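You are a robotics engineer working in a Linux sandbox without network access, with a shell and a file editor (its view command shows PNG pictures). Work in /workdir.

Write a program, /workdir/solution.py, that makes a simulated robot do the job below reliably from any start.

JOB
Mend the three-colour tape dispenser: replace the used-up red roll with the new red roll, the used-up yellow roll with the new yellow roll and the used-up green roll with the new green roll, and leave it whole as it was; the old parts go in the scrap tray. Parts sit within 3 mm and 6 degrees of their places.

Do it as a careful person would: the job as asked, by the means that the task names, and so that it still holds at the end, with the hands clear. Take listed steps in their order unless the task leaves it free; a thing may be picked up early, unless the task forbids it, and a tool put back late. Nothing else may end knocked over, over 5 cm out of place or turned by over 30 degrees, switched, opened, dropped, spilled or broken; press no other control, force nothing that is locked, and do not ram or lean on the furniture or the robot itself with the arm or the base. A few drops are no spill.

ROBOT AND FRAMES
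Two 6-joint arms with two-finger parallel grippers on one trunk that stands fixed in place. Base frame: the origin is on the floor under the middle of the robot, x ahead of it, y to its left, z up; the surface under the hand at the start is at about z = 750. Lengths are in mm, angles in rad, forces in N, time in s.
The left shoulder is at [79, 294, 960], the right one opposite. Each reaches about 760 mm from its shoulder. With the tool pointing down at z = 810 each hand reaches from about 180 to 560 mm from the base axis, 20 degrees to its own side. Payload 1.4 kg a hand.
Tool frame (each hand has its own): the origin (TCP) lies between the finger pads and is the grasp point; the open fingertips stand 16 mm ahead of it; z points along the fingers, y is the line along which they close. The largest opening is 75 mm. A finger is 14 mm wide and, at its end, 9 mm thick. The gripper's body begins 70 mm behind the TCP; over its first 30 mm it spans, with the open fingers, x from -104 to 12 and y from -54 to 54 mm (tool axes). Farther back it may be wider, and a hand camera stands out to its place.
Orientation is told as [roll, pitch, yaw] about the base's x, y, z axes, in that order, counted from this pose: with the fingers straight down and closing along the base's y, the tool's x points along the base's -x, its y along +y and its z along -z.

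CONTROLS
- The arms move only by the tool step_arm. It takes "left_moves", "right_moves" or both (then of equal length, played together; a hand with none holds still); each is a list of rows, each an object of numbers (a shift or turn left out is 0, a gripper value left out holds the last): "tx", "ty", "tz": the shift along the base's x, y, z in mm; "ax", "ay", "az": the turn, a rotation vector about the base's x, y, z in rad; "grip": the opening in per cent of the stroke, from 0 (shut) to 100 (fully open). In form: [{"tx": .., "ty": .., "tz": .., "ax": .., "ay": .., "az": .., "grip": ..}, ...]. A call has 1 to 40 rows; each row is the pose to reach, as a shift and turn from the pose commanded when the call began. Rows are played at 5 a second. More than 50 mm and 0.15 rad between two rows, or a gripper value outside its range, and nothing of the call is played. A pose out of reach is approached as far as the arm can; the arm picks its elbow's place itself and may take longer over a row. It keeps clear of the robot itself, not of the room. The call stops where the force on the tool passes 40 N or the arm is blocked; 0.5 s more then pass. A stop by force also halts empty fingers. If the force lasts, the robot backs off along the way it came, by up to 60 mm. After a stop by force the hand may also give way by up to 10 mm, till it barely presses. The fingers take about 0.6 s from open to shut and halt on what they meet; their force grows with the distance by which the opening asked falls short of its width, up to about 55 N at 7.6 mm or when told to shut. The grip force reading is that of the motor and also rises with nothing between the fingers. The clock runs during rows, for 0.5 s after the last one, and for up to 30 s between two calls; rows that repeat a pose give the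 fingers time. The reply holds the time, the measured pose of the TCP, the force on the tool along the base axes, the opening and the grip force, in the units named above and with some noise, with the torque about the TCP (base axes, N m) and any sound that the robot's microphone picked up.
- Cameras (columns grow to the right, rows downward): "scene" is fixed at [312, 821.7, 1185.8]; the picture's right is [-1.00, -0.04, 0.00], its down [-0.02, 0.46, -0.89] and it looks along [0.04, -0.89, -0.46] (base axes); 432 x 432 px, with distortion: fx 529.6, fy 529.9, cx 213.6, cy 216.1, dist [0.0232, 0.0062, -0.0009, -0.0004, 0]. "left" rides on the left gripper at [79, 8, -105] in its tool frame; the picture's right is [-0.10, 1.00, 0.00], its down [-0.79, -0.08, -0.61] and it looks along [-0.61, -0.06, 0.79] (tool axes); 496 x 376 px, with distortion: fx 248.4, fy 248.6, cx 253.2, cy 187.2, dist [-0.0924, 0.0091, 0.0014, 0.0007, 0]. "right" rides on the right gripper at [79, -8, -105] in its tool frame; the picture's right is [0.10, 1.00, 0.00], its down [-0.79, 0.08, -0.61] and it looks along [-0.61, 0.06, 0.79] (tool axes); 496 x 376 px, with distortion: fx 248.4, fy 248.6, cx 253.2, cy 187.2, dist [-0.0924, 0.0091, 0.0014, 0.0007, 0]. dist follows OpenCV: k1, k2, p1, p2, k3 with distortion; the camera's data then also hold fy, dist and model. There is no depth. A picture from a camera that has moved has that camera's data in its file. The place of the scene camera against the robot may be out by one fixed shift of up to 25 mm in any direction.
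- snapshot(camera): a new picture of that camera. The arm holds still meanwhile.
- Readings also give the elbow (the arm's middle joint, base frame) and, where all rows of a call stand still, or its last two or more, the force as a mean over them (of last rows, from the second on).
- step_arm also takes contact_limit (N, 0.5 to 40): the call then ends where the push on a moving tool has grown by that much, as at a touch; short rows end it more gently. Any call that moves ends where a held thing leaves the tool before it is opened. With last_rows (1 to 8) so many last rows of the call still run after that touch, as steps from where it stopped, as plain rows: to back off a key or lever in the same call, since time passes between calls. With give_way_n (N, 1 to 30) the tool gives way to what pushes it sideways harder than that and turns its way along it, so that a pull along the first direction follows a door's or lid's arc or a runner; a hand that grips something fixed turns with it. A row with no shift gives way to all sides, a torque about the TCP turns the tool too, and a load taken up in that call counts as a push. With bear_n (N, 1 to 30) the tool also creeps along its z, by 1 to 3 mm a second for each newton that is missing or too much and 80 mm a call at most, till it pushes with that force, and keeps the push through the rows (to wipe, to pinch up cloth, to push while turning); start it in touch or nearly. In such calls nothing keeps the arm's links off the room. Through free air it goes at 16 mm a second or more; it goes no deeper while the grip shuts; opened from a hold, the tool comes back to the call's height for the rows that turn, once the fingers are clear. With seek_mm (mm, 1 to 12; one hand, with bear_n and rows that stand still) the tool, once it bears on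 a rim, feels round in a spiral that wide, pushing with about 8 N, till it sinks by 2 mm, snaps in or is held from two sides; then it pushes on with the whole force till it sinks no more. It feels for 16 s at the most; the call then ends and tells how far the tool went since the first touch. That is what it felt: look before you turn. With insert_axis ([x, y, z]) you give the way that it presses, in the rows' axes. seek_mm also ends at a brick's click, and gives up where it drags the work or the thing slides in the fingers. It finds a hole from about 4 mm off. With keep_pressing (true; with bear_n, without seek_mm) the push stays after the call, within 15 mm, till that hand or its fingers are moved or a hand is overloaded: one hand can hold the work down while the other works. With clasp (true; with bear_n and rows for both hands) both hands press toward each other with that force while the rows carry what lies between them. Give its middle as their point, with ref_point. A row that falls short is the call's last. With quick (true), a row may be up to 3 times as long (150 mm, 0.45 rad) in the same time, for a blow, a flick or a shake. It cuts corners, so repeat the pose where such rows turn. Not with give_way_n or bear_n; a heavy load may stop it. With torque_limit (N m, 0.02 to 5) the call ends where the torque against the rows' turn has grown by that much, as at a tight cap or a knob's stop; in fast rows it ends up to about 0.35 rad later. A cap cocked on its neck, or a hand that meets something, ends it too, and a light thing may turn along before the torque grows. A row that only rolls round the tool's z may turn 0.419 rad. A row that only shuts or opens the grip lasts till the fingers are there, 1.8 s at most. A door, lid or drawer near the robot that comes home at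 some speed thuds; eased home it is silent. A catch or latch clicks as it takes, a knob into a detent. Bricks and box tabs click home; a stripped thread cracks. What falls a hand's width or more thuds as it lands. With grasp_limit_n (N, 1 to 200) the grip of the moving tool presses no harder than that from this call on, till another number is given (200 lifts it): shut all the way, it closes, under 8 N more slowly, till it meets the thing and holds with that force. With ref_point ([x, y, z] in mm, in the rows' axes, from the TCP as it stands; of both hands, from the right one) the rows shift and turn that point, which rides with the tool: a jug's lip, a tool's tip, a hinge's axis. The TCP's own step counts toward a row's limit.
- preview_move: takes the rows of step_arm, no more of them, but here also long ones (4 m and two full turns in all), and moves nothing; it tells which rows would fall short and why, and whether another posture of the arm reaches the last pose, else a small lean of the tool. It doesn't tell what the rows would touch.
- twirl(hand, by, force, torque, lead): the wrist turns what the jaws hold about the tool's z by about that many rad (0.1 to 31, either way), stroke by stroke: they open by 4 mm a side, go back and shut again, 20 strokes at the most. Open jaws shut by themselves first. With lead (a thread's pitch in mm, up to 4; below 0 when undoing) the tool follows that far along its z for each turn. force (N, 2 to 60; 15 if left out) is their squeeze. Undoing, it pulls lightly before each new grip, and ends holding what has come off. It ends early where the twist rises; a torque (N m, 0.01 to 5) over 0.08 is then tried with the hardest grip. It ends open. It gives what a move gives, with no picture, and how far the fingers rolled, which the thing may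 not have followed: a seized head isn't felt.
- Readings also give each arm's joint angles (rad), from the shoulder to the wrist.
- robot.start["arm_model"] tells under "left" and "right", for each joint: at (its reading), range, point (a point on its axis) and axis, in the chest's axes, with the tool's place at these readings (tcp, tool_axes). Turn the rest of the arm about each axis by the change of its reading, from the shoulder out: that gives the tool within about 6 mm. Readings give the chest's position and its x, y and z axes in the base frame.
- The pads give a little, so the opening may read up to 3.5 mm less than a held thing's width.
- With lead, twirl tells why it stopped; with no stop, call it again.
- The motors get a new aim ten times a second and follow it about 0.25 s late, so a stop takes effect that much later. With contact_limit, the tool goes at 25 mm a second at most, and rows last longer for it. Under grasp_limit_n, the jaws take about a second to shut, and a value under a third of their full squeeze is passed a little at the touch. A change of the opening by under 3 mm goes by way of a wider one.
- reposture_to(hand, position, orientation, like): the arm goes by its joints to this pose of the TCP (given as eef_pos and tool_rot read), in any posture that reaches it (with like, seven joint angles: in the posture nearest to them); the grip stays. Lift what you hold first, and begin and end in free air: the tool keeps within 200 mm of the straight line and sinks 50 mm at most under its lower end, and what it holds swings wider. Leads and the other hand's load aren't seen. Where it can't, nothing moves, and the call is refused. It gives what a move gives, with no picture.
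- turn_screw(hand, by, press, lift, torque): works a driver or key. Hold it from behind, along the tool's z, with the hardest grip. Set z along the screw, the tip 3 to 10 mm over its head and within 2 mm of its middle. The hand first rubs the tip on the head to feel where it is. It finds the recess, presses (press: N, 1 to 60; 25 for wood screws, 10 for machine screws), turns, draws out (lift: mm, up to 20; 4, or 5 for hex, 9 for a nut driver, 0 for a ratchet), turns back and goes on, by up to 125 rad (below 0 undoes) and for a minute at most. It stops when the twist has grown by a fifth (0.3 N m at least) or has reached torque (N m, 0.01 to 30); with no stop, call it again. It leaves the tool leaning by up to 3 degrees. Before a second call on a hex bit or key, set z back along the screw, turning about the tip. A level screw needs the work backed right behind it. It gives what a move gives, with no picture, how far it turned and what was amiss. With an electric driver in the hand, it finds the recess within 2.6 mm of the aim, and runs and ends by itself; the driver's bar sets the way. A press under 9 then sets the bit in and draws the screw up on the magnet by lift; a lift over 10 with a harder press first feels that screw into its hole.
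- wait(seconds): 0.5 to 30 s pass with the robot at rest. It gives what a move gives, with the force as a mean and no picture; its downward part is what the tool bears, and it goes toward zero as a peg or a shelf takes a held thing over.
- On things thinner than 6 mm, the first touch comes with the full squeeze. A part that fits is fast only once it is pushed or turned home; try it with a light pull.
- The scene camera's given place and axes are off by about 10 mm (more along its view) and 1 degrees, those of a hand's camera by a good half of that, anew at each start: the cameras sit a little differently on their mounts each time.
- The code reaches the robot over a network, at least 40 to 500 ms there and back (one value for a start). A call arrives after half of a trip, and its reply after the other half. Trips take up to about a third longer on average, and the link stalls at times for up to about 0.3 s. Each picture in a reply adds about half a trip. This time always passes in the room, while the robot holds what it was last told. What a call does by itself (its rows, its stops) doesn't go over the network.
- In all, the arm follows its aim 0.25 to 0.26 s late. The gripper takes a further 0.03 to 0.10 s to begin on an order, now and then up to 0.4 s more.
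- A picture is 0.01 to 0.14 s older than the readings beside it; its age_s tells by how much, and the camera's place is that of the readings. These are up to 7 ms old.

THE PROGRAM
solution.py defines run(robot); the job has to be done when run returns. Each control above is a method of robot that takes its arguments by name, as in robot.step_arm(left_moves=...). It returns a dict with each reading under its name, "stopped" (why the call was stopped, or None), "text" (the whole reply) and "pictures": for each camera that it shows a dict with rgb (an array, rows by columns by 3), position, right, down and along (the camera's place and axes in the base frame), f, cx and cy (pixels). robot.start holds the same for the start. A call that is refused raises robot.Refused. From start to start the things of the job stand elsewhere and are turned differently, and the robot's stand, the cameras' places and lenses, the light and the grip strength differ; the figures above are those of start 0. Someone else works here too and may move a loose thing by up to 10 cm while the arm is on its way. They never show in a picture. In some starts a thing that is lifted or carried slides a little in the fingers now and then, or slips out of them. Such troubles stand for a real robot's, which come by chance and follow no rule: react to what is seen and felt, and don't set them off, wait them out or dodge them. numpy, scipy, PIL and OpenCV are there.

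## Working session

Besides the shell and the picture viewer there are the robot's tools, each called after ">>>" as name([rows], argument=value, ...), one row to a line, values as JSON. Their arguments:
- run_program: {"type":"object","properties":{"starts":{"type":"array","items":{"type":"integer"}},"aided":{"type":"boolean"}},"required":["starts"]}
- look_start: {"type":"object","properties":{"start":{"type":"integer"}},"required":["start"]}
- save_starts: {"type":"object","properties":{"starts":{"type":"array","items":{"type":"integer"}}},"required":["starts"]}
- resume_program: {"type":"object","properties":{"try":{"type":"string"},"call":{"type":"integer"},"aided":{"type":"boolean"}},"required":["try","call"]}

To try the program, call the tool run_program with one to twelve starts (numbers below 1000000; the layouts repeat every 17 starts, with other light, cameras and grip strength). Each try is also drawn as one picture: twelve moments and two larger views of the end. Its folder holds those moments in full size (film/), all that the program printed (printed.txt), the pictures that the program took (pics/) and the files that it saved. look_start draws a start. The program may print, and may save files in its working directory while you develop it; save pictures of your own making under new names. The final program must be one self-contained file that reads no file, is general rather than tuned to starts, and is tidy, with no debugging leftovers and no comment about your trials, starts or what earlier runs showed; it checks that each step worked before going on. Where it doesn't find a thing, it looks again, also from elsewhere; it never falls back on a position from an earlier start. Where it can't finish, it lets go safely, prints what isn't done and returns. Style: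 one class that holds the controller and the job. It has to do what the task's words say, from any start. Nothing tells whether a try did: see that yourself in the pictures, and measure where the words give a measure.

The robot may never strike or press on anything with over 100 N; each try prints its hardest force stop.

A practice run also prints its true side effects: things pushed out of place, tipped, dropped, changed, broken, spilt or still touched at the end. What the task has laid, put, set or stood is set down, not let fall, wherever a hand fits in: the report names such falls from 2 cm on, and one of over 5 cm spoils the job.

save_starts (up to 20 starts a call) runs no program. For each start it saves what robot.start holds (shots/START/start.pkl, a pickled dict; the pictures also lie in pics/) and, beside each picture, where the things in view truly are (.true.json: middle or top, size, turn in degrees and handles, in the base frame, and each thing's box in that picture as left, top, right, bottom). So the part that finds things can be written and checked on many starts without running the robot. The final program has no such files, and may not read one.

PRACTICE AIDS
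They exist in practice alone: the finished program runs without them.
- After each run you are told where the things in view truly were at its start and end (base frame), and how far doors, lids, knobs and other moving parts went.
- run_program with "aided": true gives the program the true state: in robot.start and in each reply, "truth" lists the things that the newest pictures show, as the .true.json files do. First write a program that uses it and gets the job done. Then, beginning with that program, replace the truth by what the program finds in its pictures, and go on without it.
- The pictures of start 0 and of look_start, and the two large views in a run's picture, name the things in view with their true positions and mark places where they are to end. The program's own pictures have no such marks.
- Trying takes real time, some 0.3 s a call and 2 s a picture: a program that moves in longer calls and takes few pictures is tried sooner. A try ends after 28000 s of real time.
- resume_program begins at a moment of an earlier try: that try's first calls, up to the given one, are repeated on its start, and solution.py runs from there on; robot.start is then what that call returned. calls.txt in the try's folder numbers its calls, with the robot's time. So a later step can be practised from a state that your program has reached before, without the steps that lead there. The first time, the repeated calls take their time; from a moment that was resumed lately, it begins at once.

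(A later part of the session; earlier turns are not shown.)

```bash
cd /workdir; cat src/h_job.py
```

```text
    # ---------------------------------------------------------------------------- handling

    def sight(self, hand, thing):
        """Look at a resting thing, and note where it is now."""
        view = self.look(hand)
        if self.bays[thing.colour] is thing:
            self.need_dispenser(view)
        elif not self.locate(view, thing):
            thing.place = None
            raise Trouble(f"the {thing.name} is not where it was")
        elif thing.place is not None and not self.in_tray(thing):
            self.note_edges(view, thing)

    def need_dispenser(self, view):
        if not view.dispenser:
            self.recover()
            if not any(other.dispenser for other in self.look_around(self.dispenser[:3, 3])):
                raise Trouble("the dispenser is nowhere to be seen")
            raise Trouble("the dispenser was not where it had been")

    def over(self, hand, thing, planner, opening=None):
        """Go above a resting thing and look at it; gives the plan, fitted to what was seen."""
        self.park(hand.other)
        plan = planner()
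        for attempt in range(4):
            if not plan:
                raise Trouble(f"the {thing.name} is out of the {hand.name} hand's reach")
            before = self.place_of(thing)
            self.travel(hand, shift(Z * HOVER) @ plan.T, opening)
            self.sight(hand, thing)
            change, heights, fresh = self.place_of(thing) @ inverse(before), self.relief(thing), planner()
            plan.T = change @ plan.T
            stayed = apart(self.place_of(thing), before)[0] < 18 and norm(turn_of(change)) < 0.2
            gain = fresh and self.crowding(plan.T, plan.width, heights) - self.crowding(fresh.T, plan.width, heights)
            if stayed and (not fresh or gain < 40 or attempt > 1):
                return plan
            plan = fresh
        raise Trouble(f"the {thing.name} does not stay in its place")

    def pick(self, hand, thing, grips):
        width = 2 * thing.radius
        plan = self.over(hand, thing, lambda: self.plan_pick(hand, thing, grips), width + SPARE)
        self.approach(hand, plan.T, (26, 14, 6, 0))
        self.settle(hand, plan.T, 1.2, 3)
        if apart(self.tool(hand), plan.T)[0] > 5 or not self.shut(hand, thing.force, width):
            for side in (-1, 1) if hand.width > width else ():
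                self.bumps[cells_near(apply(plan.T, (0, side * (thing.radius + 8), 12)), 7)] = 1
            raise Trouble(f"the {hand.name} hand does not get hold of the {thing.name}")
        self.take(hand, thing, self.place_of(thing))
        if thing.spindle and not from_side(hand.holds):
            thing.spindle = 0
        self.withdraw(hand)
        self.look(hand)

    def above(self, hand, place):
        """Carry a thing to above a place and look; gives the place as the hand will have it."""
        self.park(hand.other)
        plan = self.plan(hand, place, [hand.holds], hand.width, self.relief())
        if not plan:
            raise Trouble(f"a place is out of the {hand.name} hand's reach")
        self.travel(hand, shift(Z * 55) @ plan.T)
        return plan.T @ plan.grip, self.look(hand)

    def put_down(self, hand, place):
        thing, standing = hand.held, place[2, 0] > 0.9
        self.approach(hand, place @ inverse(hand.holds), (26, 14, 6, 1))
        if standing and thing.radius > DRUM and thing.spindle is not None:
            self.settle(hand, shift(Z * 1.5) @ place @ inverse(hand.holds), 3, 2)
            thing.spindle, thing.fast = STANDS_OUT, False
        self.open(hand, hand.width + SPARE)
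        thing.place = None if standing and thing.radius == DRUM else place
        thing.hint, thing.shifted = place[:3, 3], True
        self.withdraw(hand)

    def set_aside(self, hand):
        """Set a thing down on the bare desk. A spindle cannot stand, so it is first taken from the side."""
        if hand.held.radius == DRUM and not from_side(hand.holds) and self.hand_over(hand, DRUM_GRIPS):
            hand = hand.other
        self.put_down(hand, self.above(hand, self.free_spot(hand))[0])

    def meet(self, holder, plan, opening):
        """Bring the free hand to what the other holds; gives that thing's place."""
        taker, thing = holder.other, holder.held
        if max(apart(plan.place, self.tool(holder) @ holder.holds)) > 0.01:
            self.park(taker)
            self.travel(holder, plan.place @ inverse(holder.holds))
            self.look(holder)
        place = self.tool(holder) @ holder.holds
        way = (place @ plan.T)[:3, :3] @ BACK
        self.travel(taker, shift(way * 80) @ place @ plan.T, opening)
        for gaps, slack in (((), 16), ((45, 26), 5)):
            self.approach(taker, place @ plan.T, gaps, way)
            found = self.measure(self.look(taker), model_of(thing), place, slack, 0.04)
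            if found.score > 0.5:
                place = found.place
            elif not gaps:
                raise Trouble(f"the {taker.name} hand does not see the {thing.name}")
        self.approach(taker, place @ plan.T, (19, 12, 6, 0), way)
        self.settle(taker, place @ plan.T, 1.5, 2)
        return place

    def back_off(self, hand):
        self.withdraw(hand, self.tool(hand)[:3, :3] @ BACK, 80)

    def hand_over(self, giver, grips):
        """Pass a thing to the other hand, if that can take it with one of these grips."""
        taker, thing = giver.other, giver.held
        width = girth(thing, grips[0])
        plan = not taker.held and self.meeting(giver, grips, width)
        if not plan:
            return False
        place = self.meet(giver, plan, width + SPARE)
        if not self.shut(taker, thing.force, width):
            raise Trouble(f"the {taker.name} hand closed to {taker.width} mm at the {thing.name}")
        self.take(taker, thing, place)
        self.open(giver, giver.width + 10)
        self.back_off(giver)
        self.look(taker)
        return True

    def obtain(self, thing, hand, grips, suits):
        """Get a thing into a hand with a grip that suits, by way of the other hand or the desk if need be."""
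        other = hand.other
        if not grips:
            raise Trouble(f"no grip on the {thing.name} will do")
        for _ in range(7):
            if hand.held is thing and suits(hand.holds):
                return
            if other.held is thing and not hand.held:
                if not self.hand_over(other, grips):
                    self.set_aside(other)
                continue
            taker, choice = (hand, None) if hand.held else self.taker_for(thing, hand, grips)
            if not taker.held:
                self.pick(taker, thing, choice)
            elif not (taker.held is thing and self.hand_over(taker, self.counter_grips(thing, taker.holds))):
                self.set_aside(taker)
        raise Trouble(f"the {hand.name} hand does not get a good grip on the {thing.name}")

    def counter_grips(self, thing, grip):
        return self.end_grips(thing) if from_side(grip) else self.side_grips(thing)

    def taker_for(self, thing, hand, grips):
        """Which hand should pick a thing up, and how, if it is wanted in this hand with these grips."""
        if self.place_of(thing) is None:
            self.search(thing)
        every = self.side_grips(thing) + self.end_grips(thing)
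        for taker, choice in ((hand, grips), (hand.other, self.counter_grips(thing, grips[0])),
                              (hand, every), (hand.other, every)):
            if self.plan_pick(taker, thing, choice):
                return taker, choice
        thing.hint, thing.place = self.place_of(thing)[:3, 3], None
        raise Trouble(f"the {thing.name} lies where neither hand can take it")

    # ---------------------------------------------------------------------------- the job

    def ready_roll(self, roll):
        """Make sure that a new roll stands where the helper can work on it with ease."""
        holder = next((hand for hand in self.hands if hand.held is roll), None)
        if not holder:
            if roll.place is None:
                self.search(roll)
            if roll.place[2, 0] > 0.98 and self.plan_thread(roll, COLLAR_GRIPS):
                easy = self.plan_pick(self.helper, roll, TOP_GRIPS[:3])
                if roll.shifted or easy and easy.cost < 80:
                    return
            holder = min(self.hands, key=lambda hand: getattr(self.plan_pick(hand, roll, TOP_GRIPS), "cost", np.inf))
        self.obtain(roll, holder, TOP_GRIPS, lambda grip: not from_side(grip))
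        self.set_aside(holder)

    def draw_spindle(self, colour):
        """The keeper lifts the used-up roll out of its bay; the helper draws the spindle from it."""
        core, spindle, roll = self.cores[colour], self.spindles[colour], self.rolls[colour]
        keeper, hand = self.keeper, self.helper
        self.ready_roll(roll)
        self.obtain(core, keeper, CORE_GRIPS, from_side)
        plan = self.meeting(keeper, self.good_grips(self.plan_thread, roll, COLLAR_GRIPS), 2 * COLLAR)
        if not plan:
            self.set_aside(keeper)
            raise Trouble(f"the fingers do not fit round the collar of the {spindle.name}")
        place = self.meet(keeper, plan, 2 * COLLAR + 12)
        for back in (1.5, 3, 5, None):
            if self.shut(hand, core.force, 2 * COLLAR):
                break
            if back is None or hand.width < 2 * COLLAR:
                raise Trouble(f"the {hand.name} hand closed to {hand.width} mm at the {spindle.name}")
            self.open(hand, 2 * COLLAR + 10)
            self.settle(hand, place @ shift(X * back) @ plan.T, 0.8)
        self.shut(hand, spindle.force, 2 * COLLAR)
        self.take(hand, spindle, place @ shift(X * core.spindle))
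        start = self.tool(hand)
        for distance in (24, 60):
            self.line(hand, shift(place[:3, 0] * distance) @ start, 4)
        core.spindle = None
        self.look(keeper)

    def scrap(self, colour):
        """Lay the used-up roll in the scrap tray, and see that it is there."""
        core = self.cores[colour]
        if self.tray is None:
            self.find_tray()
        if core.place is None and not any(hand.held is core for hand in self.hands):
            self.search(core)
        if not self.in_tray(core):
            hand = self.porter()
            self.obtain(core, hand, CORE_GRIPS + TOP_GRIPS, lambda grip: True)
            place, view = self.above(hand, self.tray @ self.scrap_spot(hand))
            place = inverse(self.tray) @ place
            self.follow_tray(view)
            place = self.tray @ place
            if any(other.done and apart(other.place, place)[0] < 34 for other in self.cores.values()):
                raise Trouble("the place in the scrap tray is taken")
            self.put_down(hand, place)
            self.sight(hand, core)
        core.done = self.in_tray(core)

    def in_tray(self, thing):
        if thing.place is None or self.tray is None:
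            return False
        local = apply(inverse(self.tray), thing.place[:3, 3])
        return (np.abs(local[:2]) < TRAY.half - 8).all() and local[2] < 35

    def thread(self, colour):
        """Put the spindle into the new roll, nose first, till its pin stands on the desk."""
        hand, spindle, roll = self.helper, self.spindles[colour], self.rolls[colour]
        self.ready_roll(roll)
        self.obtain(spindle, hand, self.good_grips(self.plan_thread, roll, COLLAR_GRIPS),
                    lambda grip: self.plan_thread(roll, [grip]))
        plan = self.over(hand, roll, lambda: self.plan_thread(roll, [hand.holds]))
        attitude, aside = (plan.T @ plan.grip)[:3, :3], unit(plan.T[:3, 0] * (1, 1, 0)) * self.aside()

        def aim():
            return pose(attitude, roll.place[:3, 3] + Z * STANDS_OUT + aside) @ inverse(hand.holds)
        self.approach(hand, aim(), (38, 29))
        self.sight(hand, roll)
        self.lower_into(hand, aim(), (25, 22, 19, 16, 12, 6, 1), 5.5)
        self.open(hand, 2 * COLLAR + SPARE)
        roll.spindle = STANDS_OUT
        self.withdraw(hand, distance=30)

    def push_home(self, roll):
        """The helper's fingertips push on the collar till the spindle snaps into the roll."""
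        plan = self.meeting(self.keeper, PUSH_GRIPS, 0)
        if not plan:
            self.set_aside(self.keeper)
            raise Trouble(f"the spindle in the {roll.name} is out of reach")
        plan.T, self.sounds = shift(X * (roll.spindle + 2)) @ plan.T, ""
        place = self.meet(self.keeper, plan, 11)
        for depth in range(8, 45 + int(roll.spindle), 7):
            if "snap" not in self.sounds:
                self.line(self.helper, place @ shift(X * -depth) @ plan.T, 4)
        roll.spindle, roll.fast = 0, True
        self.back_off(self.helper)
        self.look(self.keeper)

    def seat(self, colour):
        """Lower the new roll with its spindle into the bay, and see that it sits there."""
        hand, roll = self.keeper, self.rolls[colour]
        self.obtain(roll, hand, self.good_grips(self.plan_seat, roll, ROLL_GRIPS),
                    lambda grip: self.plan_seat(roll, [grip]))
        if not roll.fast:
            return self.push_home(roll)
        before = self.bay(colour)
        place, view = self.above(hand, before)
        self.need_dispenser(view)
        if apart(before, self.bay(colour))[0] > 15:
            raise Trouble("the dispenser is not where it was")

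        def aim(along):
            return self.bay(colour) @ shift(X * along) @ inverse(before) @ place @ inverse(hand.holds)
        # The spindle enters midway between the walls, and then leans its collar toward one of them.
        midway = (NOSE - SPINDLE) / 2 + self.aside()
        self.approach(hand, aim(midway), (46, 38))
        self.look(hand)
        self.lower_into(hand, aim(midway), (33, 29, 25, 21, 15, 14), 19)
        self.lower_into(hand, aim(0.5), (9, 4, 0, 0), 8)
        if not roll.fast:
            raise Trouble(f"the spindle has come loose in the {roll.name}")
        self.open(hand, 2 * ROLL + 12)
        self.bays[colour] = roll
        self.withdraw(hand)
        self.inspect(roll, self.look(hand))

    def inspect(self, roll, view):
        """See whether a new roll sits in its bay within 3 mm and 6 degrees."""
        bay = self.bay(roll.colour)
        found = self.measure(view, model_of(roll), bay, 10, 0.1)
        roll.done = found.score > 0.5 and self.in_bay(roll.colour, found.place)
        if not roll.done:
            self.bays[roll.colour], roll.hint = None, bay[:3, 3]
            roll.place = found.place if found.score > 0.5 else None
            raise Trouble(f"the {roll.name} does not sit in its bay")

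    def recover(self):
        """After trouble: feel what the hands still hold, and get them clear."""
        for hand in self.hands:
            with suppress(Trouble):
                self.send(hand, [hand.read] * 3)
        for hand in self.hands:
            if hand.held and hand.width < hand.gripped - 6:
                hand.held.hint, hand.held = self.tool(hand)[:3, 3], None
        for hand in sorted(self.hands, key=lambda hand: bool(hand.held)):
            core = hand.held and self.cores[hand.held.colour]
            if core and hand.held.radius == DRUM and core.spindle is not None:
                hand.held = None if hand.other.held is core else core
            with suppress(Trouble):
                if not hand.held:
                    self.open(hand, min(hand.width + 12, STROKE))
                if apart(self.tool(hand), self.tool(hand.other))[0] < 70:
                    self.back_off(hand)
                elif self.lowest(hand, self.tool(hand)) < TABLE + 60:
                    self.withdraw(hand)

    def renew(self, colour):
        """Take the steps that one colour still needs, each up to a few times."""
        core, roll, tries = self.cores[colour], self.rolls[colour], Counter()
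        self.share_work(roll)
        while not (core.done and roll.done):
            may_scrap = self.porter().held is core or not self.helper.held
            if core.spindle is not None:
                step = self.draw_spindle
            elif not core.done and tries[self.scrap] < TRIES and may_scrap:
                step = self.scrap
            else:
                step = self.thread if roll.spindle is None else self.seat
            tries[step] += 1
            if tries[step] > TRIES or roll.done and step != self.scrap:
                return
            try:
                step(colour)
            except Exception as trouble:
                print(trouble)
                self.recover()

    def let_go(self):
        """Set down whatever the hands still hold, and take them away."""
        for hand in self.hands * 2:
            with suppress(Trouble):
                if hand.held:
                    self.set_aside(hand)
                self.park(hand)

    def mend(self):
        try:
            self.survey()
            for colour in COLOURS * 2:
                self.renew(colour)
                self.let_go()
        except Trouble as trouble:
            print(trouble)
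            self.recover()
        for thing in [*self.cores.values(), *self.rolls.values()]:
            if not thing.done:
                print(f"Not done: the {thing.name} is not in {'its bay' if thing.radius == ROLL else 'the scrap tray'}.")


def run(robot):
    Mender(robot).mend()
```

```bash
cd /workdir; cat src/e_robot.py src/g_plan.py
```

```text
# ------------------------------------------------------------------------------------ the robot

REACH_MARGIN = 0.1
SAFE_HEIGHT = TABLE + 105
DOWN = np.diag([-1.0, 1.0, -1.0])
BACK = np.array([-0.42, 0.0, -0.91])
TERM_DOUBT = np.radians([2, 2, 2, 2, 2, 2, 0, 0.3, 0.4, 2, 2, 2, 0, 0, 0, 0.4, 0.4, 0.4])
STANDS_OUT = PIN - HALF
SPARE = 14
HOVER = 48
TRIES = 7
CORE_GRIPS = [in_hand(tilt, along, 9) for tilt, along in
              ((113, -1), (-67, -1), (119, 0), (-61, -2), (125, 2), (-55, -4), (106, -2), (-74, 1))]
ROLL_GRIPS = [in_hand(tilt, along, 9) for tilt, along in
              ((113, -1.5), (-67, 0.5), (119, -0.5), (-74, 3), (125, 1.5), (106, -3.5))]
DRUM_GRIPS = [in_hand(tilt, -6, 10) for tilt in (113, -67, 124, -56, 103, -77)]
TOP_GRIPS = [in_hand(tilt, 0, 12) for tilt in (15, 9, 24, 0, 31, -9, 38, -18)]
COLLAR_GRIPS = [in_hand(tilt, HALF, 16.7 + 0.135 * abs(tilt)) for tilt in (24, 17, 31, 9, 38, 0, -9)]
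PUSH_GRIPS = [in_hand(17, SPINDLE, 16)]
ALL_AXES = [apply(spin(Z, heading) @ spin(Y, tilt), Z)
            for tilt, count in ((0, 1), (30, 8), (58, 12), (89.9, 16), (122, 12), (153, 8))
            for heading in np.arange(count) * 360 / count]
ROLLED = np.array([spin(X, degrees) for degrees in range(0, 360, 5)])
IN_THE_AIR = np.array([shift((x, y, TABLE + 155)) @ spin(Z, heading) @ spin(Y, -rise)
                       for x in (330, 400) for y in (-130, -50, 30, 110)
                       for heading in range(0, 360, 15) for rise in (20, 40, 60)])


class Trouble(Exception):
    """A step did not go as it should."""


class Mender:
    """Both arms, what they know of the desk, and the job."""

    def __init__(self, robot):
        self.robot, start = robot, robot.start
        chest = pose(np.transpose(start["chest axes"]), start["chest position"])
        self.hands = [Record(name=name, arm=make_arm(start["arm_model"][name], chest), held=None,
                             lead=np.zeros(6), camera=nominal_camera(name), terms=slice(18 * k, 18 * k + 18))
                      for k, name in enumerate(SIDE)]
        self.left, self.right = self.hands
        self.left.other, self.right.other = self.right, self.left
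        # The keeper works at the bay; the helper draws, threads and pushes the spindle.
        self.keeper, self.helper = self.hands
        self.read(start)
        for hand in self.hands:
            hand.mount = inverse(hand.read) @ make_view(start["pictures"][hand.name]).camera
        # The joint errors of both arms and the dispenser's x, y and heading, with their covariance.
        self.belief = np.zeros(39)
        self.doubt = np.diag(np.r_[TERM_DOUBT, TERM_DOUBT, 50, 50, 0.3] ** 2)
        self.dispenser = self.tray = None
        self.cores = {c: make_thing(f"used-up {c} roll", c, CORE, 12, 0) for c in COLOURS}
        self.rolls = {c: make_thing(f"new {c} roll", c, ROLL, 18, None) for c in COLOURS}
        self.spindles = {c: make_thing(f"spindle of the {c} roll", c, DRUM, 22, 0) for c in COLOURS}
        self.things = [*self.cores.values(), *self.rolls.values(), *self.spindles.values()]
        self.bays = dict(self.cores)
        # By the desk's cells: how surely bare it is, where close views show edges, where fingers met something.
        self.bare, self.edges, self.bumps = np.zeros((3, *CELLS.shape[:2]))
        self.sounds, self.caught = "", 0

    # ---------------------------------------------------------------------------- moving

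    def read(self, reply):
        for hand in self.hands:
            rotation = Rotation.from_euler("xyz", reply[hand.name + "_tool_rot"]).as_matrix() @ DOWN
            hand.read = pose(rotation, reply[hand.name + "_eef_pos"])
            hand.q, hand.width = solve(hand.arm, hand.read), reply[hand.name + "_gripper_width"]

    def errors(self, hand, q):
        return joint_errors(self.belief[hand.terms], joint_loads(hand.arm, q))

    def tool(self, hand, q=None):
        """Where the tool truly is at these joint readings, as far as is known."""
        q = hand.q if q is None else q
        return forward(hand.arm, q + self.errors(hand, q))[0]

    def joints_for(self, hand, T):
        """The joint readings at which the tool truly has this pose, and their margin."""
        true = solve(hand.arm, T)
        q = true - self.errors(hand, true - self.errors(hand, true))
        return np.clip(q, *hand.arm.range.T), min(margin(hand.arm, true), margin(hand.arm, q))

    def reaches(self, hand, T, rise=0):
        """Whether the hand can have this pose and rise straight from it, clear of the trunk."""
        for height in np.linspace(0, rise, 3 if rise else 1):
            q, room = self.joints_for(hand, shift(Z * height) @ T)
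            if room < REACH_MARGIN or not self.clear_of_trunk(hand, q):
                return False
        return True

    def clear_of_trunk(self, hand, q):
        return all(clearance(apply(T, hand_points()), TRUNK) > room
                   for T, room in ((forward(hand.arm, q)[0], 13), (self.tool(hand, q), 3)))

    def send(self, hand, path, opening=None, **options):
        """Play poses, given as they are to be read, as rows."""
        base, count = hand.read, int(np.ceil(len(path) / np.ceil(len(path) / 20)))
        for first in range(0, len(path), count):
            rows = [dict(zip(("tx", "ty", "tz", "ax", "ay", "az"), difference(T, base).tolist()))
                    for T in path[first:first + count]]
            if opening is not None:
                rows[0]["grip"] = float(min(100, 100 * opening / STROKE))
            try:
                reply = self.robot.step_arm(**{hand.name + "_moves": rows}, **options)
            except self.robot.Refused as reason:
                raise Trouble(f"a move of the {hand.name} arm was refused: {reason}") from reason
            self.read(reply)
            heard = str(reply.get("heard", ""))
            self.sounds += heard
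            if hand.held and "pop" in heard:
                hand.held.fast = False
            if reply["stopped"]:
                hand.lead = np.zeros(6)
                raise Trouble(f"the {hand.name} arm stopped: {reply['stopped']}")
            base = path[first:first + count][-1]
        if "out of reach" not in reply["text"]:
            hand.lead = hand.lead + difference(base, hand.read)

    def ease(self, hand):
        """Take back what the command has run ahead of a hand that something held up."""
        lead = norm(hand.lead[:3])
        if lead > 11:
            backs = np.linspace(0, hand.lead * (5 / lead - 1), int(max(lead / 20, norm(hand.lead[3:]) / 0.1)) + 2)
            self.send(hand, [pose(turn(back[3:]) @ hand.read[:3, :3], hand.read[:3, 3] + back[:3]) for back in backs[1:]])

    def line(self, hand, T, step=15, opening=None):
        """Move straight to a true pose."""
        goal = forward(hand.arm, self.joints_for(hand, T)[0])[0]
        distance, turning = apart(hand.read, goal)
        count = int(max(distance / step, turning / 0.1)) + 1
        self.send(hand, [blend(hand.read, goal, (k + 1) / count) for k in range(count)], opening)

    def settle(self, hand, T, within=1.0, tries=4):
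        """Work off what the joints' friction leaves of the way; tell whether that succeeded."""
        share, before = 1.0, np.zeros(3)
        for _ in range(tries):
            miss = difference(T, self.tool(hand))[:3]
            if norm(miss) < within:
                break
            share, before = share / 2 if miss @ before < 0 else share, miss
            self.line(hand, blend(self.tool(hand), T, share), 3)
        return apart(self.tool(hand), T)[0] < within + 2

    def approach(self, hand, T, gaps, way=Z):
        """Come toward a pose from one side, mending the course at each gap and never going back."""
        for gap in gaps:
            left = (self.tool(hand)[:3, 3] - T[:3, 3]) @ way
            self.line(hand, shift(way * min(gap, left)) @ T, 4 + max(gap, 0) / 5)

    def lower_into(self, hand, T, gaps, mouth):
        """Lower a held thing gently into an opening; it must get nearer than `mouth` to its place."""
        self.approach(hand, T, gaps)
        self.caught = self.caught + 1 if self.tool(hand)[2, 3] - T[2, 3] > mouth else 0
        if self.caught:
            raise Trouble(f"the {hand.held.name} is caught on an edge")

    def aside(self):
        """How far to aim off the middle of an opening after the thing was caught on its edge."""
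        return (0, -1.5, 1.5)[self.caught % 3]

    def withdraw(self, hand, way=Z, distance=50):
        self.ease(hand)
        self.line(hand, shift(way * distance) @ self.tool(hand), 10)

    def lowest(self, hand, T):
        return min(apply(T, hand_points())[:, 2].min(), apply(T, Z * 15)[2] - (30 if hand.held else 0))

    def joint_path(self, hand, stops):
        """Joint readings from stop to stop, near enough to each other for rows."""
        path = []
        for a, b in zip(stops, stops[1:]):
            poses = [forward(hand.arm, q)[0] for q in np.linspace(a, b, 13)]
            steps = np.array([apart(A, B) for A, B in zip(poses, poses[1:])])
            path += list(np.linspace(a, b, int(12 * (steps / (32 if hand.held else 42, 0.13)).max()) + 2)[1:])
        return path

    def travel(self, hand, T, opening=None):
        """Go to a pose by the joints, above everything on the desk."""
        now = self.tool(hand)
        if norm(now[:2, 3] - T[:2, 3]) < 25 and apart(now, T)[1] < 0.6:
            return self.line(hand, T, 25, opening)
        goal, room = self.joints_for(hand, T)
        if room < 0:
            raise Trouble(f"a place is out of the {hand.name} arm's reach")
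        for extra in (0, 25, 50, 80, 120):
            stops = []
            for end, q in ((now, hand.q), (T, goal)):
                rise = max(0, SAFE_HEIGHT - self.lowest(hand, end)) + extra
                outward = (end[:3, 3] - hand.arm.points[0]) * (1, 1, 0)
                way = Z + unit(outward) * np.interp(norm(outward), (230, 280, 460, 540), (0.4, 0, 0, -0.5))
                stops.append(self.joints_for(hand, shift(way * rise) @ end)[0] if rise else q)
            way = [(q, self.tool(hand, q)) for q in np.linspace(*stops, 10)]
            walled = [in_side_walls(apply(P, hand_points()), now, T).sum() for _, P in way]
            if max(walled) <= max(walled[0], walled[-1]) and all(
                    self.lowest(hand, P) > SAFE_HEIGHT - 12 and self.clear_of_trunk(hand, q) for q, P in way):
                break
        path = self.joint_path(hand, [hand.q, *stops, goal])
        self.send(hand, [forward(hand.arm, q)[0] for q in path], opening)
        if not self.settle(hand, T, 12, 2):
            raise Trouble(f"the {hand.name} hand did not get where it should")
        hand.lead = np.zeros(6)

    def park(self, hand):
        side = SIDE[hand.name]
        T = shift((300, 400 * side, 990)) @ spin(Z, 20 * side) @ pose(DOWN) @ spin(Y, -10)
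        if apart(self.tool(hand), T)[0] > 30:
            self.travel(hand, T)

    def open(self, hand, opening):
        self.ease(hand)
        hand.held = None
        self.send(hand, [hand.read], opening)

    def shut(self, hand, force, width):
        """Grip gently, and tell by the opening whether the fingers hold something of this width."""
        self.send(hand, [hand.read], 0, grasp_limit_n=force)
        return -3.5 < hand.width - width < 0.6

    def take(self, hand, thing, place):
        """Note that the hand holds a thing which was at this place."""
        hand.held, hand.gripped = thing, hand.width
        hand.holds = self.between_pads(inverse(self.tool(hand)) @ place, True)
        thing.place, thing.done = None, False
        if self.bays[thing.colour] is thing:
            self.bays[thing.colour] = None

    @staticmethod
    def between_pads(T, centred=False):
        """The nearest pose that the pads allow to a round thing, with its y along the tool's."""
        axis = T[:3, 0] * (1, 0, 1)
        return axis_pose(T[:3, 3] * (1, not centred, 1), axis, np.cross(axis, Y))
    # ---------------------------------------------------------------------------- planning

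    def bay(self, colour):
        return self.dispenser @ shift(X * BAY[colour])

    def in_bay(self, colour, place):
        """Whether both pins lie in the slots, the right way round and within 3 mm along them."""
        local = inverse(self.bay(colour)) @ place
        return abs(local[0, 3]) < 3 and norm(local[1:3, 3]) < 4.5 and angle(local[:3, 0], X) < 6

    def place_of(self, thing):
        return self.bay(thing.colour) if self.bays[thing.colour] is thing else thing.place

    def relief(self, but=None):
        """How high things other than the dispenser may stand on each cell of the desk."""
        heights = np.where(self.bare > 0, 0.0, 35.0)
        cells = np.dstack([CELLS, np.full(heights.shape, TABLE)])
        heights[self.on_dispenser(cells, 11)] = 12
        if self.tray is not None:
            beyond = (np.abs(apply(inverse(self.tray), cells)[..., :2]) - TRAY.half).max(2)
            heights[beyond < 10] = TRAY.rim
            heights[beyond < -10] = 0
        if but and but.place is not None:
            heights[cells_near(but.place[:3, 3], max(but.radius, 20) + 11)] = 0
            heights[(bridged(self.edges) | (self.bumps > 0)) & ~cells_near(but.place[:3, 3], but.radius + 1)] = 35
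        for thing in self.things:
            if thing.place is not None and thing is not but:
                heights[cells_near(thing.place[:3, 3], max(thing.radius, 20) + 6)] = 2 * (thing.place[2, 3] - TABLE) + 4
        return np.maximum(heights, 1.5 * cv2.GaussianBlur(heights, (0, 0), 3))

    @staticmethod
    def crowding(T, width, heights):
        """How much of a hand that closes on this width dips into what may stand on the desk."""
        points = apply(T, np.r_[hand_points(width + SPARE), hand_points(width)])
        below = heights[cell_of(points)]
        return np.maximum(0, TABLE + below + 4 - points[:, 2])[below > 1].sum() / 5

    def plan(self, hand, place, grips, width, heights):
        """The reachable tool pose, with one of these grips on a round thing at this place, that
        keeps the hand clearest of all around it and the arm most at ease; None if there is none."""
        outline, walls = hand_points(width + SPARE), moved(self.dispenser, DISPENSER_SOLIDS)
        floor, options = min(TABLE + TRAY.floor, place[2, 3] - max(HALF, width / 2 * norm(place[:2, 0]))), []
        surroundings = place[:3, 3] + lattice((40, 20), (0, 1), (0, 1))
        for rank, grip in enumerate(grips):
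            poses = place @ ROLLED[::1 if from_side(grip) else 3] @ inverse(grip)
            for T, q in zip(poses, solve(hand.arm, poses)):
                if T[2, 2] > -0.6 or abs(T[2, 1]) > 0.5 or margin(hand.arm, q) < REACH_MARGIN:
                    continue
                points = apply(T, outline)
                room = clearance(points, walls)
                if room > -1.5 and points[:, 2].min() > floor + 1:
                    eye = apply(T, hand.camera[:3, 3]) + Z * HOVER
                    hidden = (entry(surroundings - eye, moved(shift(-eye), TRUNK)[0]) < 1).mean()
                    strain = 15 * abs(q[5]) + 120 * max(0, 1.1 - q[2]) + 200 * max(0, 0.3 - margin(hand.arm, q))
                    cost = (self.crowding(T, width, heights) + strain + 12 * rank + 25 * max(0, 5 - room)
                            + 150 * abs(T[2, 1]) + 4 * max(0, 25 - clearance(points, TRUNK)) + 300 * hidden
                            + 12 * in_side_walls(points, place).sum())
                    options.append(Record(T=T, grip=grip, width=width, room=room, cost=cost))
        options.sort(key=lambda option: option.cost)
        return next((option for option in options if self.reaches(hand, option.T, 45)), None)

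    def plan_pick(self, hand, thing, grips):
        return self.plan(hand, self.place_of(thing), grips, 2 * thing.radius, self.relief(thing))

    def plan_thread(self, roll, grips):
        return self.plan(self.helper, roll.place @ shift(X * STANDS_OUT), grips, 2 * COLLAR, self.relief(roll))

    def plan_seat(self, roll, grips):
        return self.plan(self.keeper, self.bay(roll.colour), grips, 2 * ROLL, self.relief())

    @staticmethod
    def good_grips(planner, roll, grips):
        """The grips with which a later step is about as easy as it can be, the best first."""
        plans = [plan for plan in (planner(roll, [grip]) for grip in grips) if plan]
        costs = [plan.cost + 2 * rank for rank, plan in enumerate(plans)]
        return [plans[k].grip for k in np.argsort(costs) if costs[k] < min(costs) + 40]

    def share_work(self, roll):
        """Choose which hand is to work at a roll's bay; it had best be the one by the scrap tray."""
        costs = []
        for self.keeper, self.helper in (self.hands, self.hands[::-1]):
            seat = self.plan_seat(roll, ROLL_GRIPS)
            thread = roll.place is not None and self.plan_thread(roll, COLLAR_GRIPS)
            costs.append((seat.cost if seat else 999) + (min(thread.cost, 80) if thread else 80)
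                         + 70 * (self.keeper is not self.porter()))
        self.keeper, self.helper = self.hands if costs[0] <= costs[1] else self.hands[::-1]

    def porter(self):
        """The hand by the scrap tray."""
        return self.left if self.tray is None or self.tray[1, 3] > -30 else self.right

    @staticmethod
    def rests(hand, point, headings):
        """The poses in which what a hand holds can be set down on a point."""
        radius, steep = hand.held.radius, abs(hand.holds[2, 0])
        lying = [shift(point + Z * (radius + (radius == DRUM))) @ spin(Z, heading) for heading in headings]
        standing = [axis_pose(point + Z * (PIN if radius == DRUM else HALF), Z, X)]
        return lying * int(steep < 0.85) + standing * int(steep > 0.5)

    def scrap_spot(self, hand):
        """A free place in the scrap tray for what a hand holds, in the tray's frame."""
        heights, options = self.relief(), []
        others = [core.place[:2, 3] for core in self.cores.values() if core.place is not None]
        for point in lattice((52, 26), (26, 26), (0, 1)) + Z * TRAY.floor:
            room = min([norm(apply(self.tray, point)[:2] - other) for other in others], default=99)
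            for place in self.rests(hand, point, range(0, 360, 45)) if room > 36 else ():
                plan = self.plan(hand, self.tray @ place, [hand.holds], 2 * CORE, heights)
                if plan:
                    options.append((plan.cost - min(room, 70) - 0.3 * abs(point[0]), place))
        if not options:
            raise Trouble("no free place in the scrap tray is in reach")
        return min(options, key=lambda option: option[0])[1]

    def bare_places(self, hands, radius):
        """Points of the desk with free room round them and near these hands, the best first."""
        room = cv2.distanceTransform(np.uint8(self.relief() < 15), cv2.DIST_L2, 5) * CELL
        room[self.on_dispenser(np.dstack([CELLS, np.full(room.shape, TABLE)]), radius + 15)] = 0
        stretch = np.max([np.linalg.norm(CELLS - hand.arm.points[0][:2], axis=2) for hand in hands], 0)
        merit = np.minimum(room, 65) - 0.25 * np.maximum(stretch - 450, 0) - 0.5 * np.maximum(310 - CELLS[..., 0], 0)
        merit[(room < radius + 8) | (CELLS[..., 0] < 240) | (np.abs(CELLS[..., 1]) > 340)] = -np.inf
        if self.tray is not None:
            merit[cells_near(self.tray[:3, 3], 100)] = -np.inf
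        while merit.max() > -np.inf:
            point = np.r_[CELLS[np.unravel_index(merit.argmax(), merit.shape)], TABLE]
            merit[cells_near(point, 30)] = -np.inf
            yield point

    def free_spot(self, hand):
        """A bare place for what a hand holds; if it can be, where the hand that will need it can take it."""
        thing, heights = hand.held, self.relief()
        user = (self.keeper, self.side_grips(thing)[:2]) if from_side(hand.holds) else (self.helper, TOP_GRIPS[:3])
        for grips in ([(hand, [hand.holds]), user], [(hand, [hand.holds])]):
            options = []
            for rank, point in enumerate(islice(self.bare_places([h for h, _ in grips], thing.radius), 15)):
                for place in self.rests(hand, point, range(0, 360, 30)):
                    plans = [self.plan(h, place, choice, 2 * thing.radius, heights) for h, choice in grips]
                    if all(plans):
                        options.append((sum(plan.cost for plan in plans) + 10 * rank, place))
                if options and min(cost for cost, _ in options) < 50 + 20 * rank:
                    break
            if options:
                return min(options, key=lambda option: option[0])[1]
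        raise Trouble(f"there is no free place for the {thing.name}")

    @staticmethod
    def side_grips(thing):
        return {DRUM: DRUM_GRIPS, CORE: CORE_GRIPS, ROLL: ROLL_GRIPS}[thing.radius]

    @staticmethod
    def end_grips(thing):
        return COLLAR_GRIPS if thing.radius == DRUM else TOP_GRIPS

    def meeting(self, holder, grips, width):
        """Where in the air to hold a thing, and the other hand's pose in that thing's frame for one
        of these grips, with the fingers of both hands between each other; None if they don't fit."""
        taker, own, pairs = holder.other, inverse(holder.holds), {}
        for rank, grip in enumerate(grips):
            for T in ROLLED @ inverse(grip):
                if abs(T[:3, 1] @ own[:3, 1]) < 0.5:
                    room = min(hands_apart(own, holder.width, T, width + spare) for spare in (0, SPARE))
                    kind = (np.cross(T[:3, 1], own[:3, 1])[0] > 0, grip[0, 0] > 0)
                    if room > -2.5 and min(room, 6) - rank > pairs.get(kind, [-np.inf])[0]:
                        pairs[kind] = min(room, 6) - rank, T
        now = self.tool(holder) @ holder.holds
        places = np.r_[(IN_THE_AIR[:, None] @ ROLLED[::3]).reshape(-1, 4, 4), [now]]
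        heights = cv2.blur(self.relief(), (25, 25))[cell_of(places[:, :3, 3])]
        corners, options = np.concatenate(hand_parts(STROKE)), []
        for room, T in pairs.values():
            poses = [(holder, places @ own), (taker, places @ T), (taker, places @ T @ shift(BACK * 80))]
            ease = np.min([margin(hand.arm, solve(hand.arm, P)) for hand, P in poses], 0)
            low = np.min([(P[:, 2, :3] @ corners.T).min(1) + P[:, 2, 3] for _, P in poses], 0)
            spread = sum(SIDE[hand.name] * (P[:, 1, :3] @ hand.arm.wrist + P[:, 1, 3]) for hand, P in poses[:2])
            merit = (100 * np.minimum(ease, 0.5) + 0.15 * np.minimum(spread, 200) + 8 * room - 0.5 * heights
                     - 10 * (poses[0][1][:, 2, 2] + poses[1][1][:, 2, 2]) + 3 * (places[:, :3, :3] * now[:3, :3]).sum((1, 2)))
            merit[-1] += 20
            merit[(ease < REACH_MARGIN) | (low < SAFE_HEIGHT) | (spread < 60) | (places[:, 2, 0] < 0.2)] = -np.inf
            options += [(merit[k], places[k], T) for k in np.argsort(-merit)[:20] if merit[k] > -np.inf]
        plans = []
        for merit, place, T in options:
            if self.reaches(holder, place @ own) and all(
                    self.reaches(taker, place @ T @ shift(BACK * gap)) for gap in (0, 80)):
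                read = [forward(hand.arm, self.joints_for(hand, place @ P)[0])[0] for hand, P in ((holder, own), (taker, T))]
                plans.append(Record(place=place, T=T, merit=merit + 6 * min(0, bodies_apart(*read) - 2)))
        return max(plans, key=lambda plan: plan.merit, default=None)
```

```bash
cd /workdir; cat src/f_see.py
```

```text
    # ---------------------------------------------------------------------------- seeing

    def view_from(self, hand, picture):
        view = make_view(picture)
        view.hand, view.width = hand, hand.width
        view.q = solve(hand.arm, view.camera @ inverse(hand.mount))
        view.other = (hand.other.q, hand.other.width)
        return self.placed(view)

    def placed(self, view):
        """Give a hand's view its true place, and the hands that block it."""
        hand = view.hand
        view.camera = self.tool(hand, view.q) @ hand.camera
        other = inverse(view.camera) @ self.tool(hand.other, view.other[0])
        view.solids = (moved(inverse(hand.camera), hand_solids(view.width, 1.0)[:3])
                       + moved(other, hand_solids(view.other[1], 1.5)) + moved(inverse(view.camera), TRUNK[:1]))
        return view

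    def snap(self, hand):
        return self.view_from(hand, self.robot.snapshot(camera=hand.name)["pictures"][hand.name])

    def look(self, hand):
        """Take a picture; measure what the hand holds, and learn the arm's errors where possible."""
        view = self.snap(hand)
        hand.q, hand.read, hand.lead = view.q, forward(hand.arm, view.q)[0], np.zeros(6)
        blocked = []
        if hand.held:
            self.measure_held(hand, view)
            blocked = moved(inverse(hand.camera) @ hand.holds, solids_of(hand.held))
        view.solids += blocked
        view.dispenser = self.dispenser is not None and self.spot_dispenser(view, self.dispenser)
        if view.dispenser:
            self.learn(view, view.dispenser)
            self.placed(view).solids += blocked + moved(view.dispenser.T, DISPENSER_SOLIDS)
            self.dispenser = view.camera @ view.dispenser.T
        return view

    def measure_held(self, hand, view):
        """See how a thing lies between the pads; it may have slid or swung, or its spindle may have."""
        thing, fits = hand.held, []
        for swing in (0, -15, 15, -30, 30):
            guess = inverse(hand.camera) @ shift(Z * 10) @ spin(Y, swing) @ shift(Z * -10) @ hand.holds
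            fits.append(fit(view, model_of(thing), guess, 12 if swing else 8, 0.15))
            if fits[0].score > 0.7:
                break
        found = max(fits, key=lambda f: f.score + 0.15 * (f is fits[0]))
        found.spindle = before = thing.spindle
        if found.score < 0.6 and thing.radius > DRUM and before is not None:
            fits, masks = [], paint_masks(view, thing.colour)
            for spindle in (0, 3, 6, 10, STANDS_OUT, None):
                fits.append(fit(view, round_model(thing.colour, thing.radius, spindle), found.T, 8, 0.15))
                fits[-1].spindle = spindle
                fits[-1].paint = paint_match(view, masks, parts_of(thing.radius, spindle), fits[-1].T)
            found = likeliest([f for f in fits if f.score > found.score + 0.15]) or found
        if found.score > 0.55:
            hand.holds = self.between_pads(hand.camera @ found.T)
            self.note_spindle(thing, found.spindle, self.tool(hand))
        if thing.spindle is None and before is not None:
            raise Trouble(f"the spindle has fallen out of the {thing.name}")

    def note_spindle(self, thing, spindle, place):
        if spindle is None and thing.spindle is not None:
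            self.spindles[thing.colour].hint = place[:3, 3]
        thing.spindle, thing.fast = spindle, thing.fast and spindle == 0

    def measure(self, view, model, guess, slack, play, keep=3):
        found = fit(view, model, inverse(view.camera) @ guess, slack, play, keep)
        found.place = view.camera @ found.T
        return found

    def best(self, view, model, guesses, slack, play, score, count):
        """The best of the fits from several guesses, if it is good enough."""
        fits = [self.measure(view, model, guess, slack, play, 2) for guess in guesses]
        return max((f for f in fits if f.score > score and f.count > count),
                   key=lambda f: f.score * f.count, default=None)

    def dispenser_model(self, _eye):
        filled = [moved(shift(X * BAY[colour]), solids_of(thing)) for colour, thing in self.bays.items() if thing]
        return DISPENSER_EDGES, sum(filled, DISPENSER_SOLIDS)

    def spot_dispenser(self, view, expected=None):
        found = None
        if expected is not None:
            found = self.best(view, self.dispenser_model, [expected], 10, 0.05, 0.66, 120)
        return found or self.best(view, self.dispenser_model, dispenser_guesses(view), 15, 0.08, 0.66, 200)

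    def spot_tray(self, view):
        return self.best(view, tray_model, tray_guesses(view), 20, 0.06, 0.7, 45)

    def strange(self, view, thing, places):
        """The places that the view cannot owe to the dispenser's labels or to other known things."""
        if thing.radius == DRUM:
            known = [(self.place_of(other)[:3, 3], 26) for other in self.things
                     if other is not thing and other.spindle is not None and self.place_of(other) is not None]
        else:
            known = [(apply(self.bay(thing.colour), label), 6) for label in LABELS]
            twin = (self.cores if thing.radius == ROLL else self.rolls)[thing.colour]
            known += [] if self.place_of(twin) is None else [(self.place_of(twin)[:3, 3], twin.radius)]
        eye = view.camera[:3, 3]
        return [place for place in places
                if all(norm(np.cross(at - eye, unit(place - eye))) > radius for at, radius in known)]

    def spot(self, view, thing, near, axes=ALL_AXES):
        """Find a thing however it has come to rest, with its spindle at home, pushed out or lost."""
        states = [thing.spindle] if thing.spindle is None or thing.radius == DRUM else [0, STANDS_OUT, None]
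        places = sorted(self.strange(view, thing, patches(view, thing)), key=lambda place: norm(place - near))
        eye, back, masks, fits = view.camera[:3, 3], inverse(view.camera), paint_masks(view, thing.colour), []
        for place, spindle in product(places[:4], states):
            parts, model = parts_of(thing.radius, spindle), round_model(thing.colour, thing.radius, spindle)
            starts = []
            for axis, floor in product(axes, (TABLE, TABLE + 14, TABLE + AXLE_HEIGHT)):
                at = eye + (place - eye) * (floor + resting_height(parts, axis) - eye[2]) / (place[2] - eye[2])
                if self.on_dispenser(at, 10 if floor > TABLE else -10) == (floor > TABLE):
                    if spindle is not None or axis[2] >= 0:
                        starts += sweep(view, model, back @ axis_pose(at, axis, X + Y / 3), 14, 1, rough=True)
            for start in sorted(starts, key=lambda start: -start.score)[:6]:
                found = track(view, model, start.T, 8, 0.25 if len(axes) > 1 else 0.05)
                found.paint = paint_match(view, masks, parts, found.T)
                found.place, found.spindle = view.camera @ found.T, spindle
                fits.append(found)
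        self.fits = fits
        return likeliest(fits)

    def on_dispenser(self, points, border=0):
        return (np.abs(apply(inverse(self.dispenser), points)[..., :2] - (0, 23)) < np.add((89, 77), border)).all(-1)

    def learn(self, view, found):
        """Update the joint errors from a sight of the dispenser, which stands level on the desk."""
        hand, loads = view.hand, joint_loads(view.hand.arm, view.q)
        moved_since = np.diag(np.r_[np.zeros(36), 60, 60, 0.4] ** 2)
        for doubt in (self.doubt, self.doubt + moved_since):
            belief = self.belief
            for _ in range(3):
                tool, points, axes = forward(hand.arm, view.q + joint_errors(belief[hand.terms], loads))
                seen = tool @ hand.camera @ found.T
                stands = pose(turn(Z * belief[38]), (*belief[36:38], TABLE + AXLE_HEIGHT))
                miss = difference(seen, stands)
                J = np.r_[np.cross(axes, seen[:3, 3] - points).T, axes.T]
                H = np.zeros((6, 39))
                H[:, hand.terms] = np.c_[J, J * loads, J * np.tanh(loads / 0.1)]
                H[[0, 1, 5], [36, 37, 38]] = -1
                axes = np.kron(np.eye(2), (tool @ hand.camera)[:3, :3])
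                S = (H @ doubt @ H.T + 4 * axes @ found.spread @ axes.T + J @ J.T * 0.0015 ** 2
                     + np.diag(np.repeat([0.5, 0.003], 3) ** 2))
                surprise = H @ (belief - self.belief) - miss
                gain = doubt @ H.T @ np.linalg.inv(S)
                belief = self.belief + gain @ surprise
            if surprise @ np.linalg.solve(S, surprise) < 40:
                self.belief, self.doubt = belief, doubt - gain @ S @ gain.T
                return

    def viewpoints(self, hand, target, distances):
        """Poses of a hand, high above the desk, from which its camera sees a point over the fingers."""
        heading = target - hand.arm.points[0]
        for yaw, lean, side in sorted(lattice((90, 45), (25, 25), (20, 20)).tolist(), key=norm):
            for distance in distances:
                T = (spin(Z, np.degrees(np.arctan2(heading[1], heading[0])) + yaw) @ pose(DOWN)
                     @ spin(X, side) @ spin(Y, -lean - 5))
                T = shift(target - apply(T @ hand.camera, unit([0, -0.3, 1]) * distance)) @ T
                far_aside = in_side_walls(apply(T, hand_points())).any()
                crowded = norm(T[:2, 3] - self.tool(hand.other)[:2, 3]) < 260
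                if self.lowest(hand, T) > SAFE_HEIGHT and not (far_aside or crowded) and self.reaches(hand, T):
                    yield T

    def look_around(self, point):
        """Views from above, first of a point and then ever farther from it; then all from elsewhere."""
        targets = sorted(lattice((130, 130), (420, 210), (0, 1)) + (400, 0, TABLE), key=lambda p: norm(p - point))
        for skip in (0, 12):
            for target in [np.r_[point[:2], TABLE]] + targets:
                for hand in sorted(self.hands, key=lambda h: norm(h.arm.points[0] - target) + 150 * bool(h.held)):
                    self.park(hand.other)
                    poses = list(islice(self.viewpoints(hand, target, (270, 340)), skip + 1))
                    if poses:
                        self.travel(hand, poses[-1])
                        yield self.look(hand)
                        break

    def locate(self, view, thing):
        """Note where a view shows a resting thing, and what has become of its spindle."""
        expected, found = thing.place, None
        if expected is not None:
            upright = expected[2, 0] > 0.99
            if upright:
                expected = axis_pose(expected[:3, 3], Z, expected[:3, 2])
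            found = self.measure(view, model_of(thing), expected, 16, 0.03 if upright else 0.15)
            found.spindle, thing.hint = thing.spindle, expected[:3, 3]
        if not (found and found.score > 0.62 and found.count > 30):
            found = self.spot(view, thing, thing.hint)
        if not found:
            return False
        axis = found.place[:3, 0] * (-1 if found.spindle is None and found.place[2, 0] < -0.5 else 1)
        thing.place = axis_pose(found.place[:3, 3], axis, Z + X / 9 if expected is None else expected[:3, 2])
        self.note_spindle(thing, found.spindle, thing.place)
        if thing.radius > DRUM and thing.fast and self.in_bay(thing.colour, thing.place):
            self.bays[thing.colour], thing.place = thing, None
        return True

    def search(self, thing):
        """Find a thing whose place is not known."""
        for view in self.look_around(thing.hint) if thing.missed < 2 else ():
            self.note_bare(view)
            if self.locate(view, thing):
                return
        thing.missed += 1
        raise Trouble(f"the {thing.name} is nowhere to be seen")

    def find_tray(self):
        for view in self.look_around(self.left.arm.points[0] + X * 330 if self.tray is None else self.tray[:3, 3]):
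            found = self.spot_tray(view)
            if found:
                return self.note_tray(view, found)
        raise Trouble("the scrap tray is nowhere to be seen")

    def follow_tray(self, view):
        found = self.measure(view, tray_model, self.tray, 20, 0.03)
        if found.score > 0.6:
            return self.note_tray(view, found)
        self.find_tray()
        raise Trouble("the scrap tray was not where it had been")

    def note_tray(self, view, found):
        """Note where the scrap tray is, and what lies in it."""
        before, along = self.tray, found.place[:3, 0] * (1, 1, 0)
        self.tray = axis_pose(found.place[:3, 3], along if before is None or along @ before[:3, 0] > 0 else -along, Z)
        self.tray[2, 3] = (self.tray[2, 3] + TABLE) / 2
        for core in self.cores.values():
            if core.done:
                core.place = self.tray @ inverse(before) @ core.place
                found = self.measure(view, model_of(core), core.place, 16, 0.15)
                if found.score > 0.62 and found.count > 30:
                    core.place = found.place

    def calibrate(self, hand, views):
        """Look at the dispenser from unlike postures, to place the camera and learn the joints' errors."""
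        middle = apply(self.dispenser, (0, 23, 0))
        choices = [(T, self.joints_for(hand, T)[0]) for T in self.viewpoints(hand, middle, (230, 320))]
        for _ in range(min(4, len(choices))):
            T, _ = max(choices, key=lambda c: min(norm((c[1] - v.q) * (2, 2, 1, 1, 1, 0.5)) for v in views))
            self.travel(hand, T)
            views.append(self.snap(hand))
        self.park(hand)
        views.append(self.snap(hand))
        fits = []
        for view in views:
            view.solids = []
            fits.append(fit(view, finger_model(view.width), inverse(hand.camera), 14, 0.008))
        fits = sorted(fits, key=lambda f: -f.score * f.count)[:3]
        hand.camera = inverse(blend(blend(fits[0].T, fits[1].T, 0.5), fits[-1].T, 1 / 3))
        for view in views:
            found = self.spot_dispenser(self.placed(view), self.dispenser)
            if found:
                self.learn(view, found)
                self.dispenser = self.placed(view).camera @ found.T

    def note_bare(self, view):
        seen, bare = bare_cells(view)
        self.bare = np.clip(self.bare + 4.0 * bare - seen, -4, 8)

    def note_edges(self, view, thing):
        """Note what a close view shows beside a thing, where fingers might land."""
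        view.solids = view.solids + moved(inverse(view.camera) @ thing.place, solids_of(thing))
        seen, sharp = sharp_cells(view)
        seen &= cells_near(thing.place[:3, 3], 70)
        self.edges[seen] = sharp[seen]

    def survey(self):
        """Find the dispenser, calibrate both arms on it, and note what else the views show."""
        pictures = self.robot.start["pictures"]
        views = {hand.name: [self.view_from(hand, pictures[hand.name])] for hand in self.hands}
        first = chain(views["right"], views["left"], [make_view(pictures["scene"])], self.look_around(X * 400))
        found = next(filter(None, map(self.spot_dispenser, first)), None)
        if not found:
            raise Trouble("the dispenser is nowhere to be seen")
        self.dispenser = found.place
        self.belief[36:] = *found.place[:2, 3], np.arctan2(found.place[1, 0], found.place[0, 0])
        self.park(self.left)
        for hand in (self.right, self.left):
            self.calibrate(hand, views[hand.name])
        views = [self.placed(view) for view in views["left"] + views["right"]]

        def surest(fits):
            found = max(filter(None, fits), key=lambda f: f.score ** 2 * f.count / f.T[2, 3], default=None)
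            return found and found.place
        tray = surest(self.spot_tray(view) for view in views)
        self.tray = None if tray is None else axis_pose((*tray[:2, 3], TABLE), tray[:3, 0] * (1, 1, 0), Z)
        for roll in self.rolls.values():
            roll.place = surest(self.spot(view, roll, roll.hint, [Z]) for view in views)
        for view in views:
            self.note_bare(view)
```

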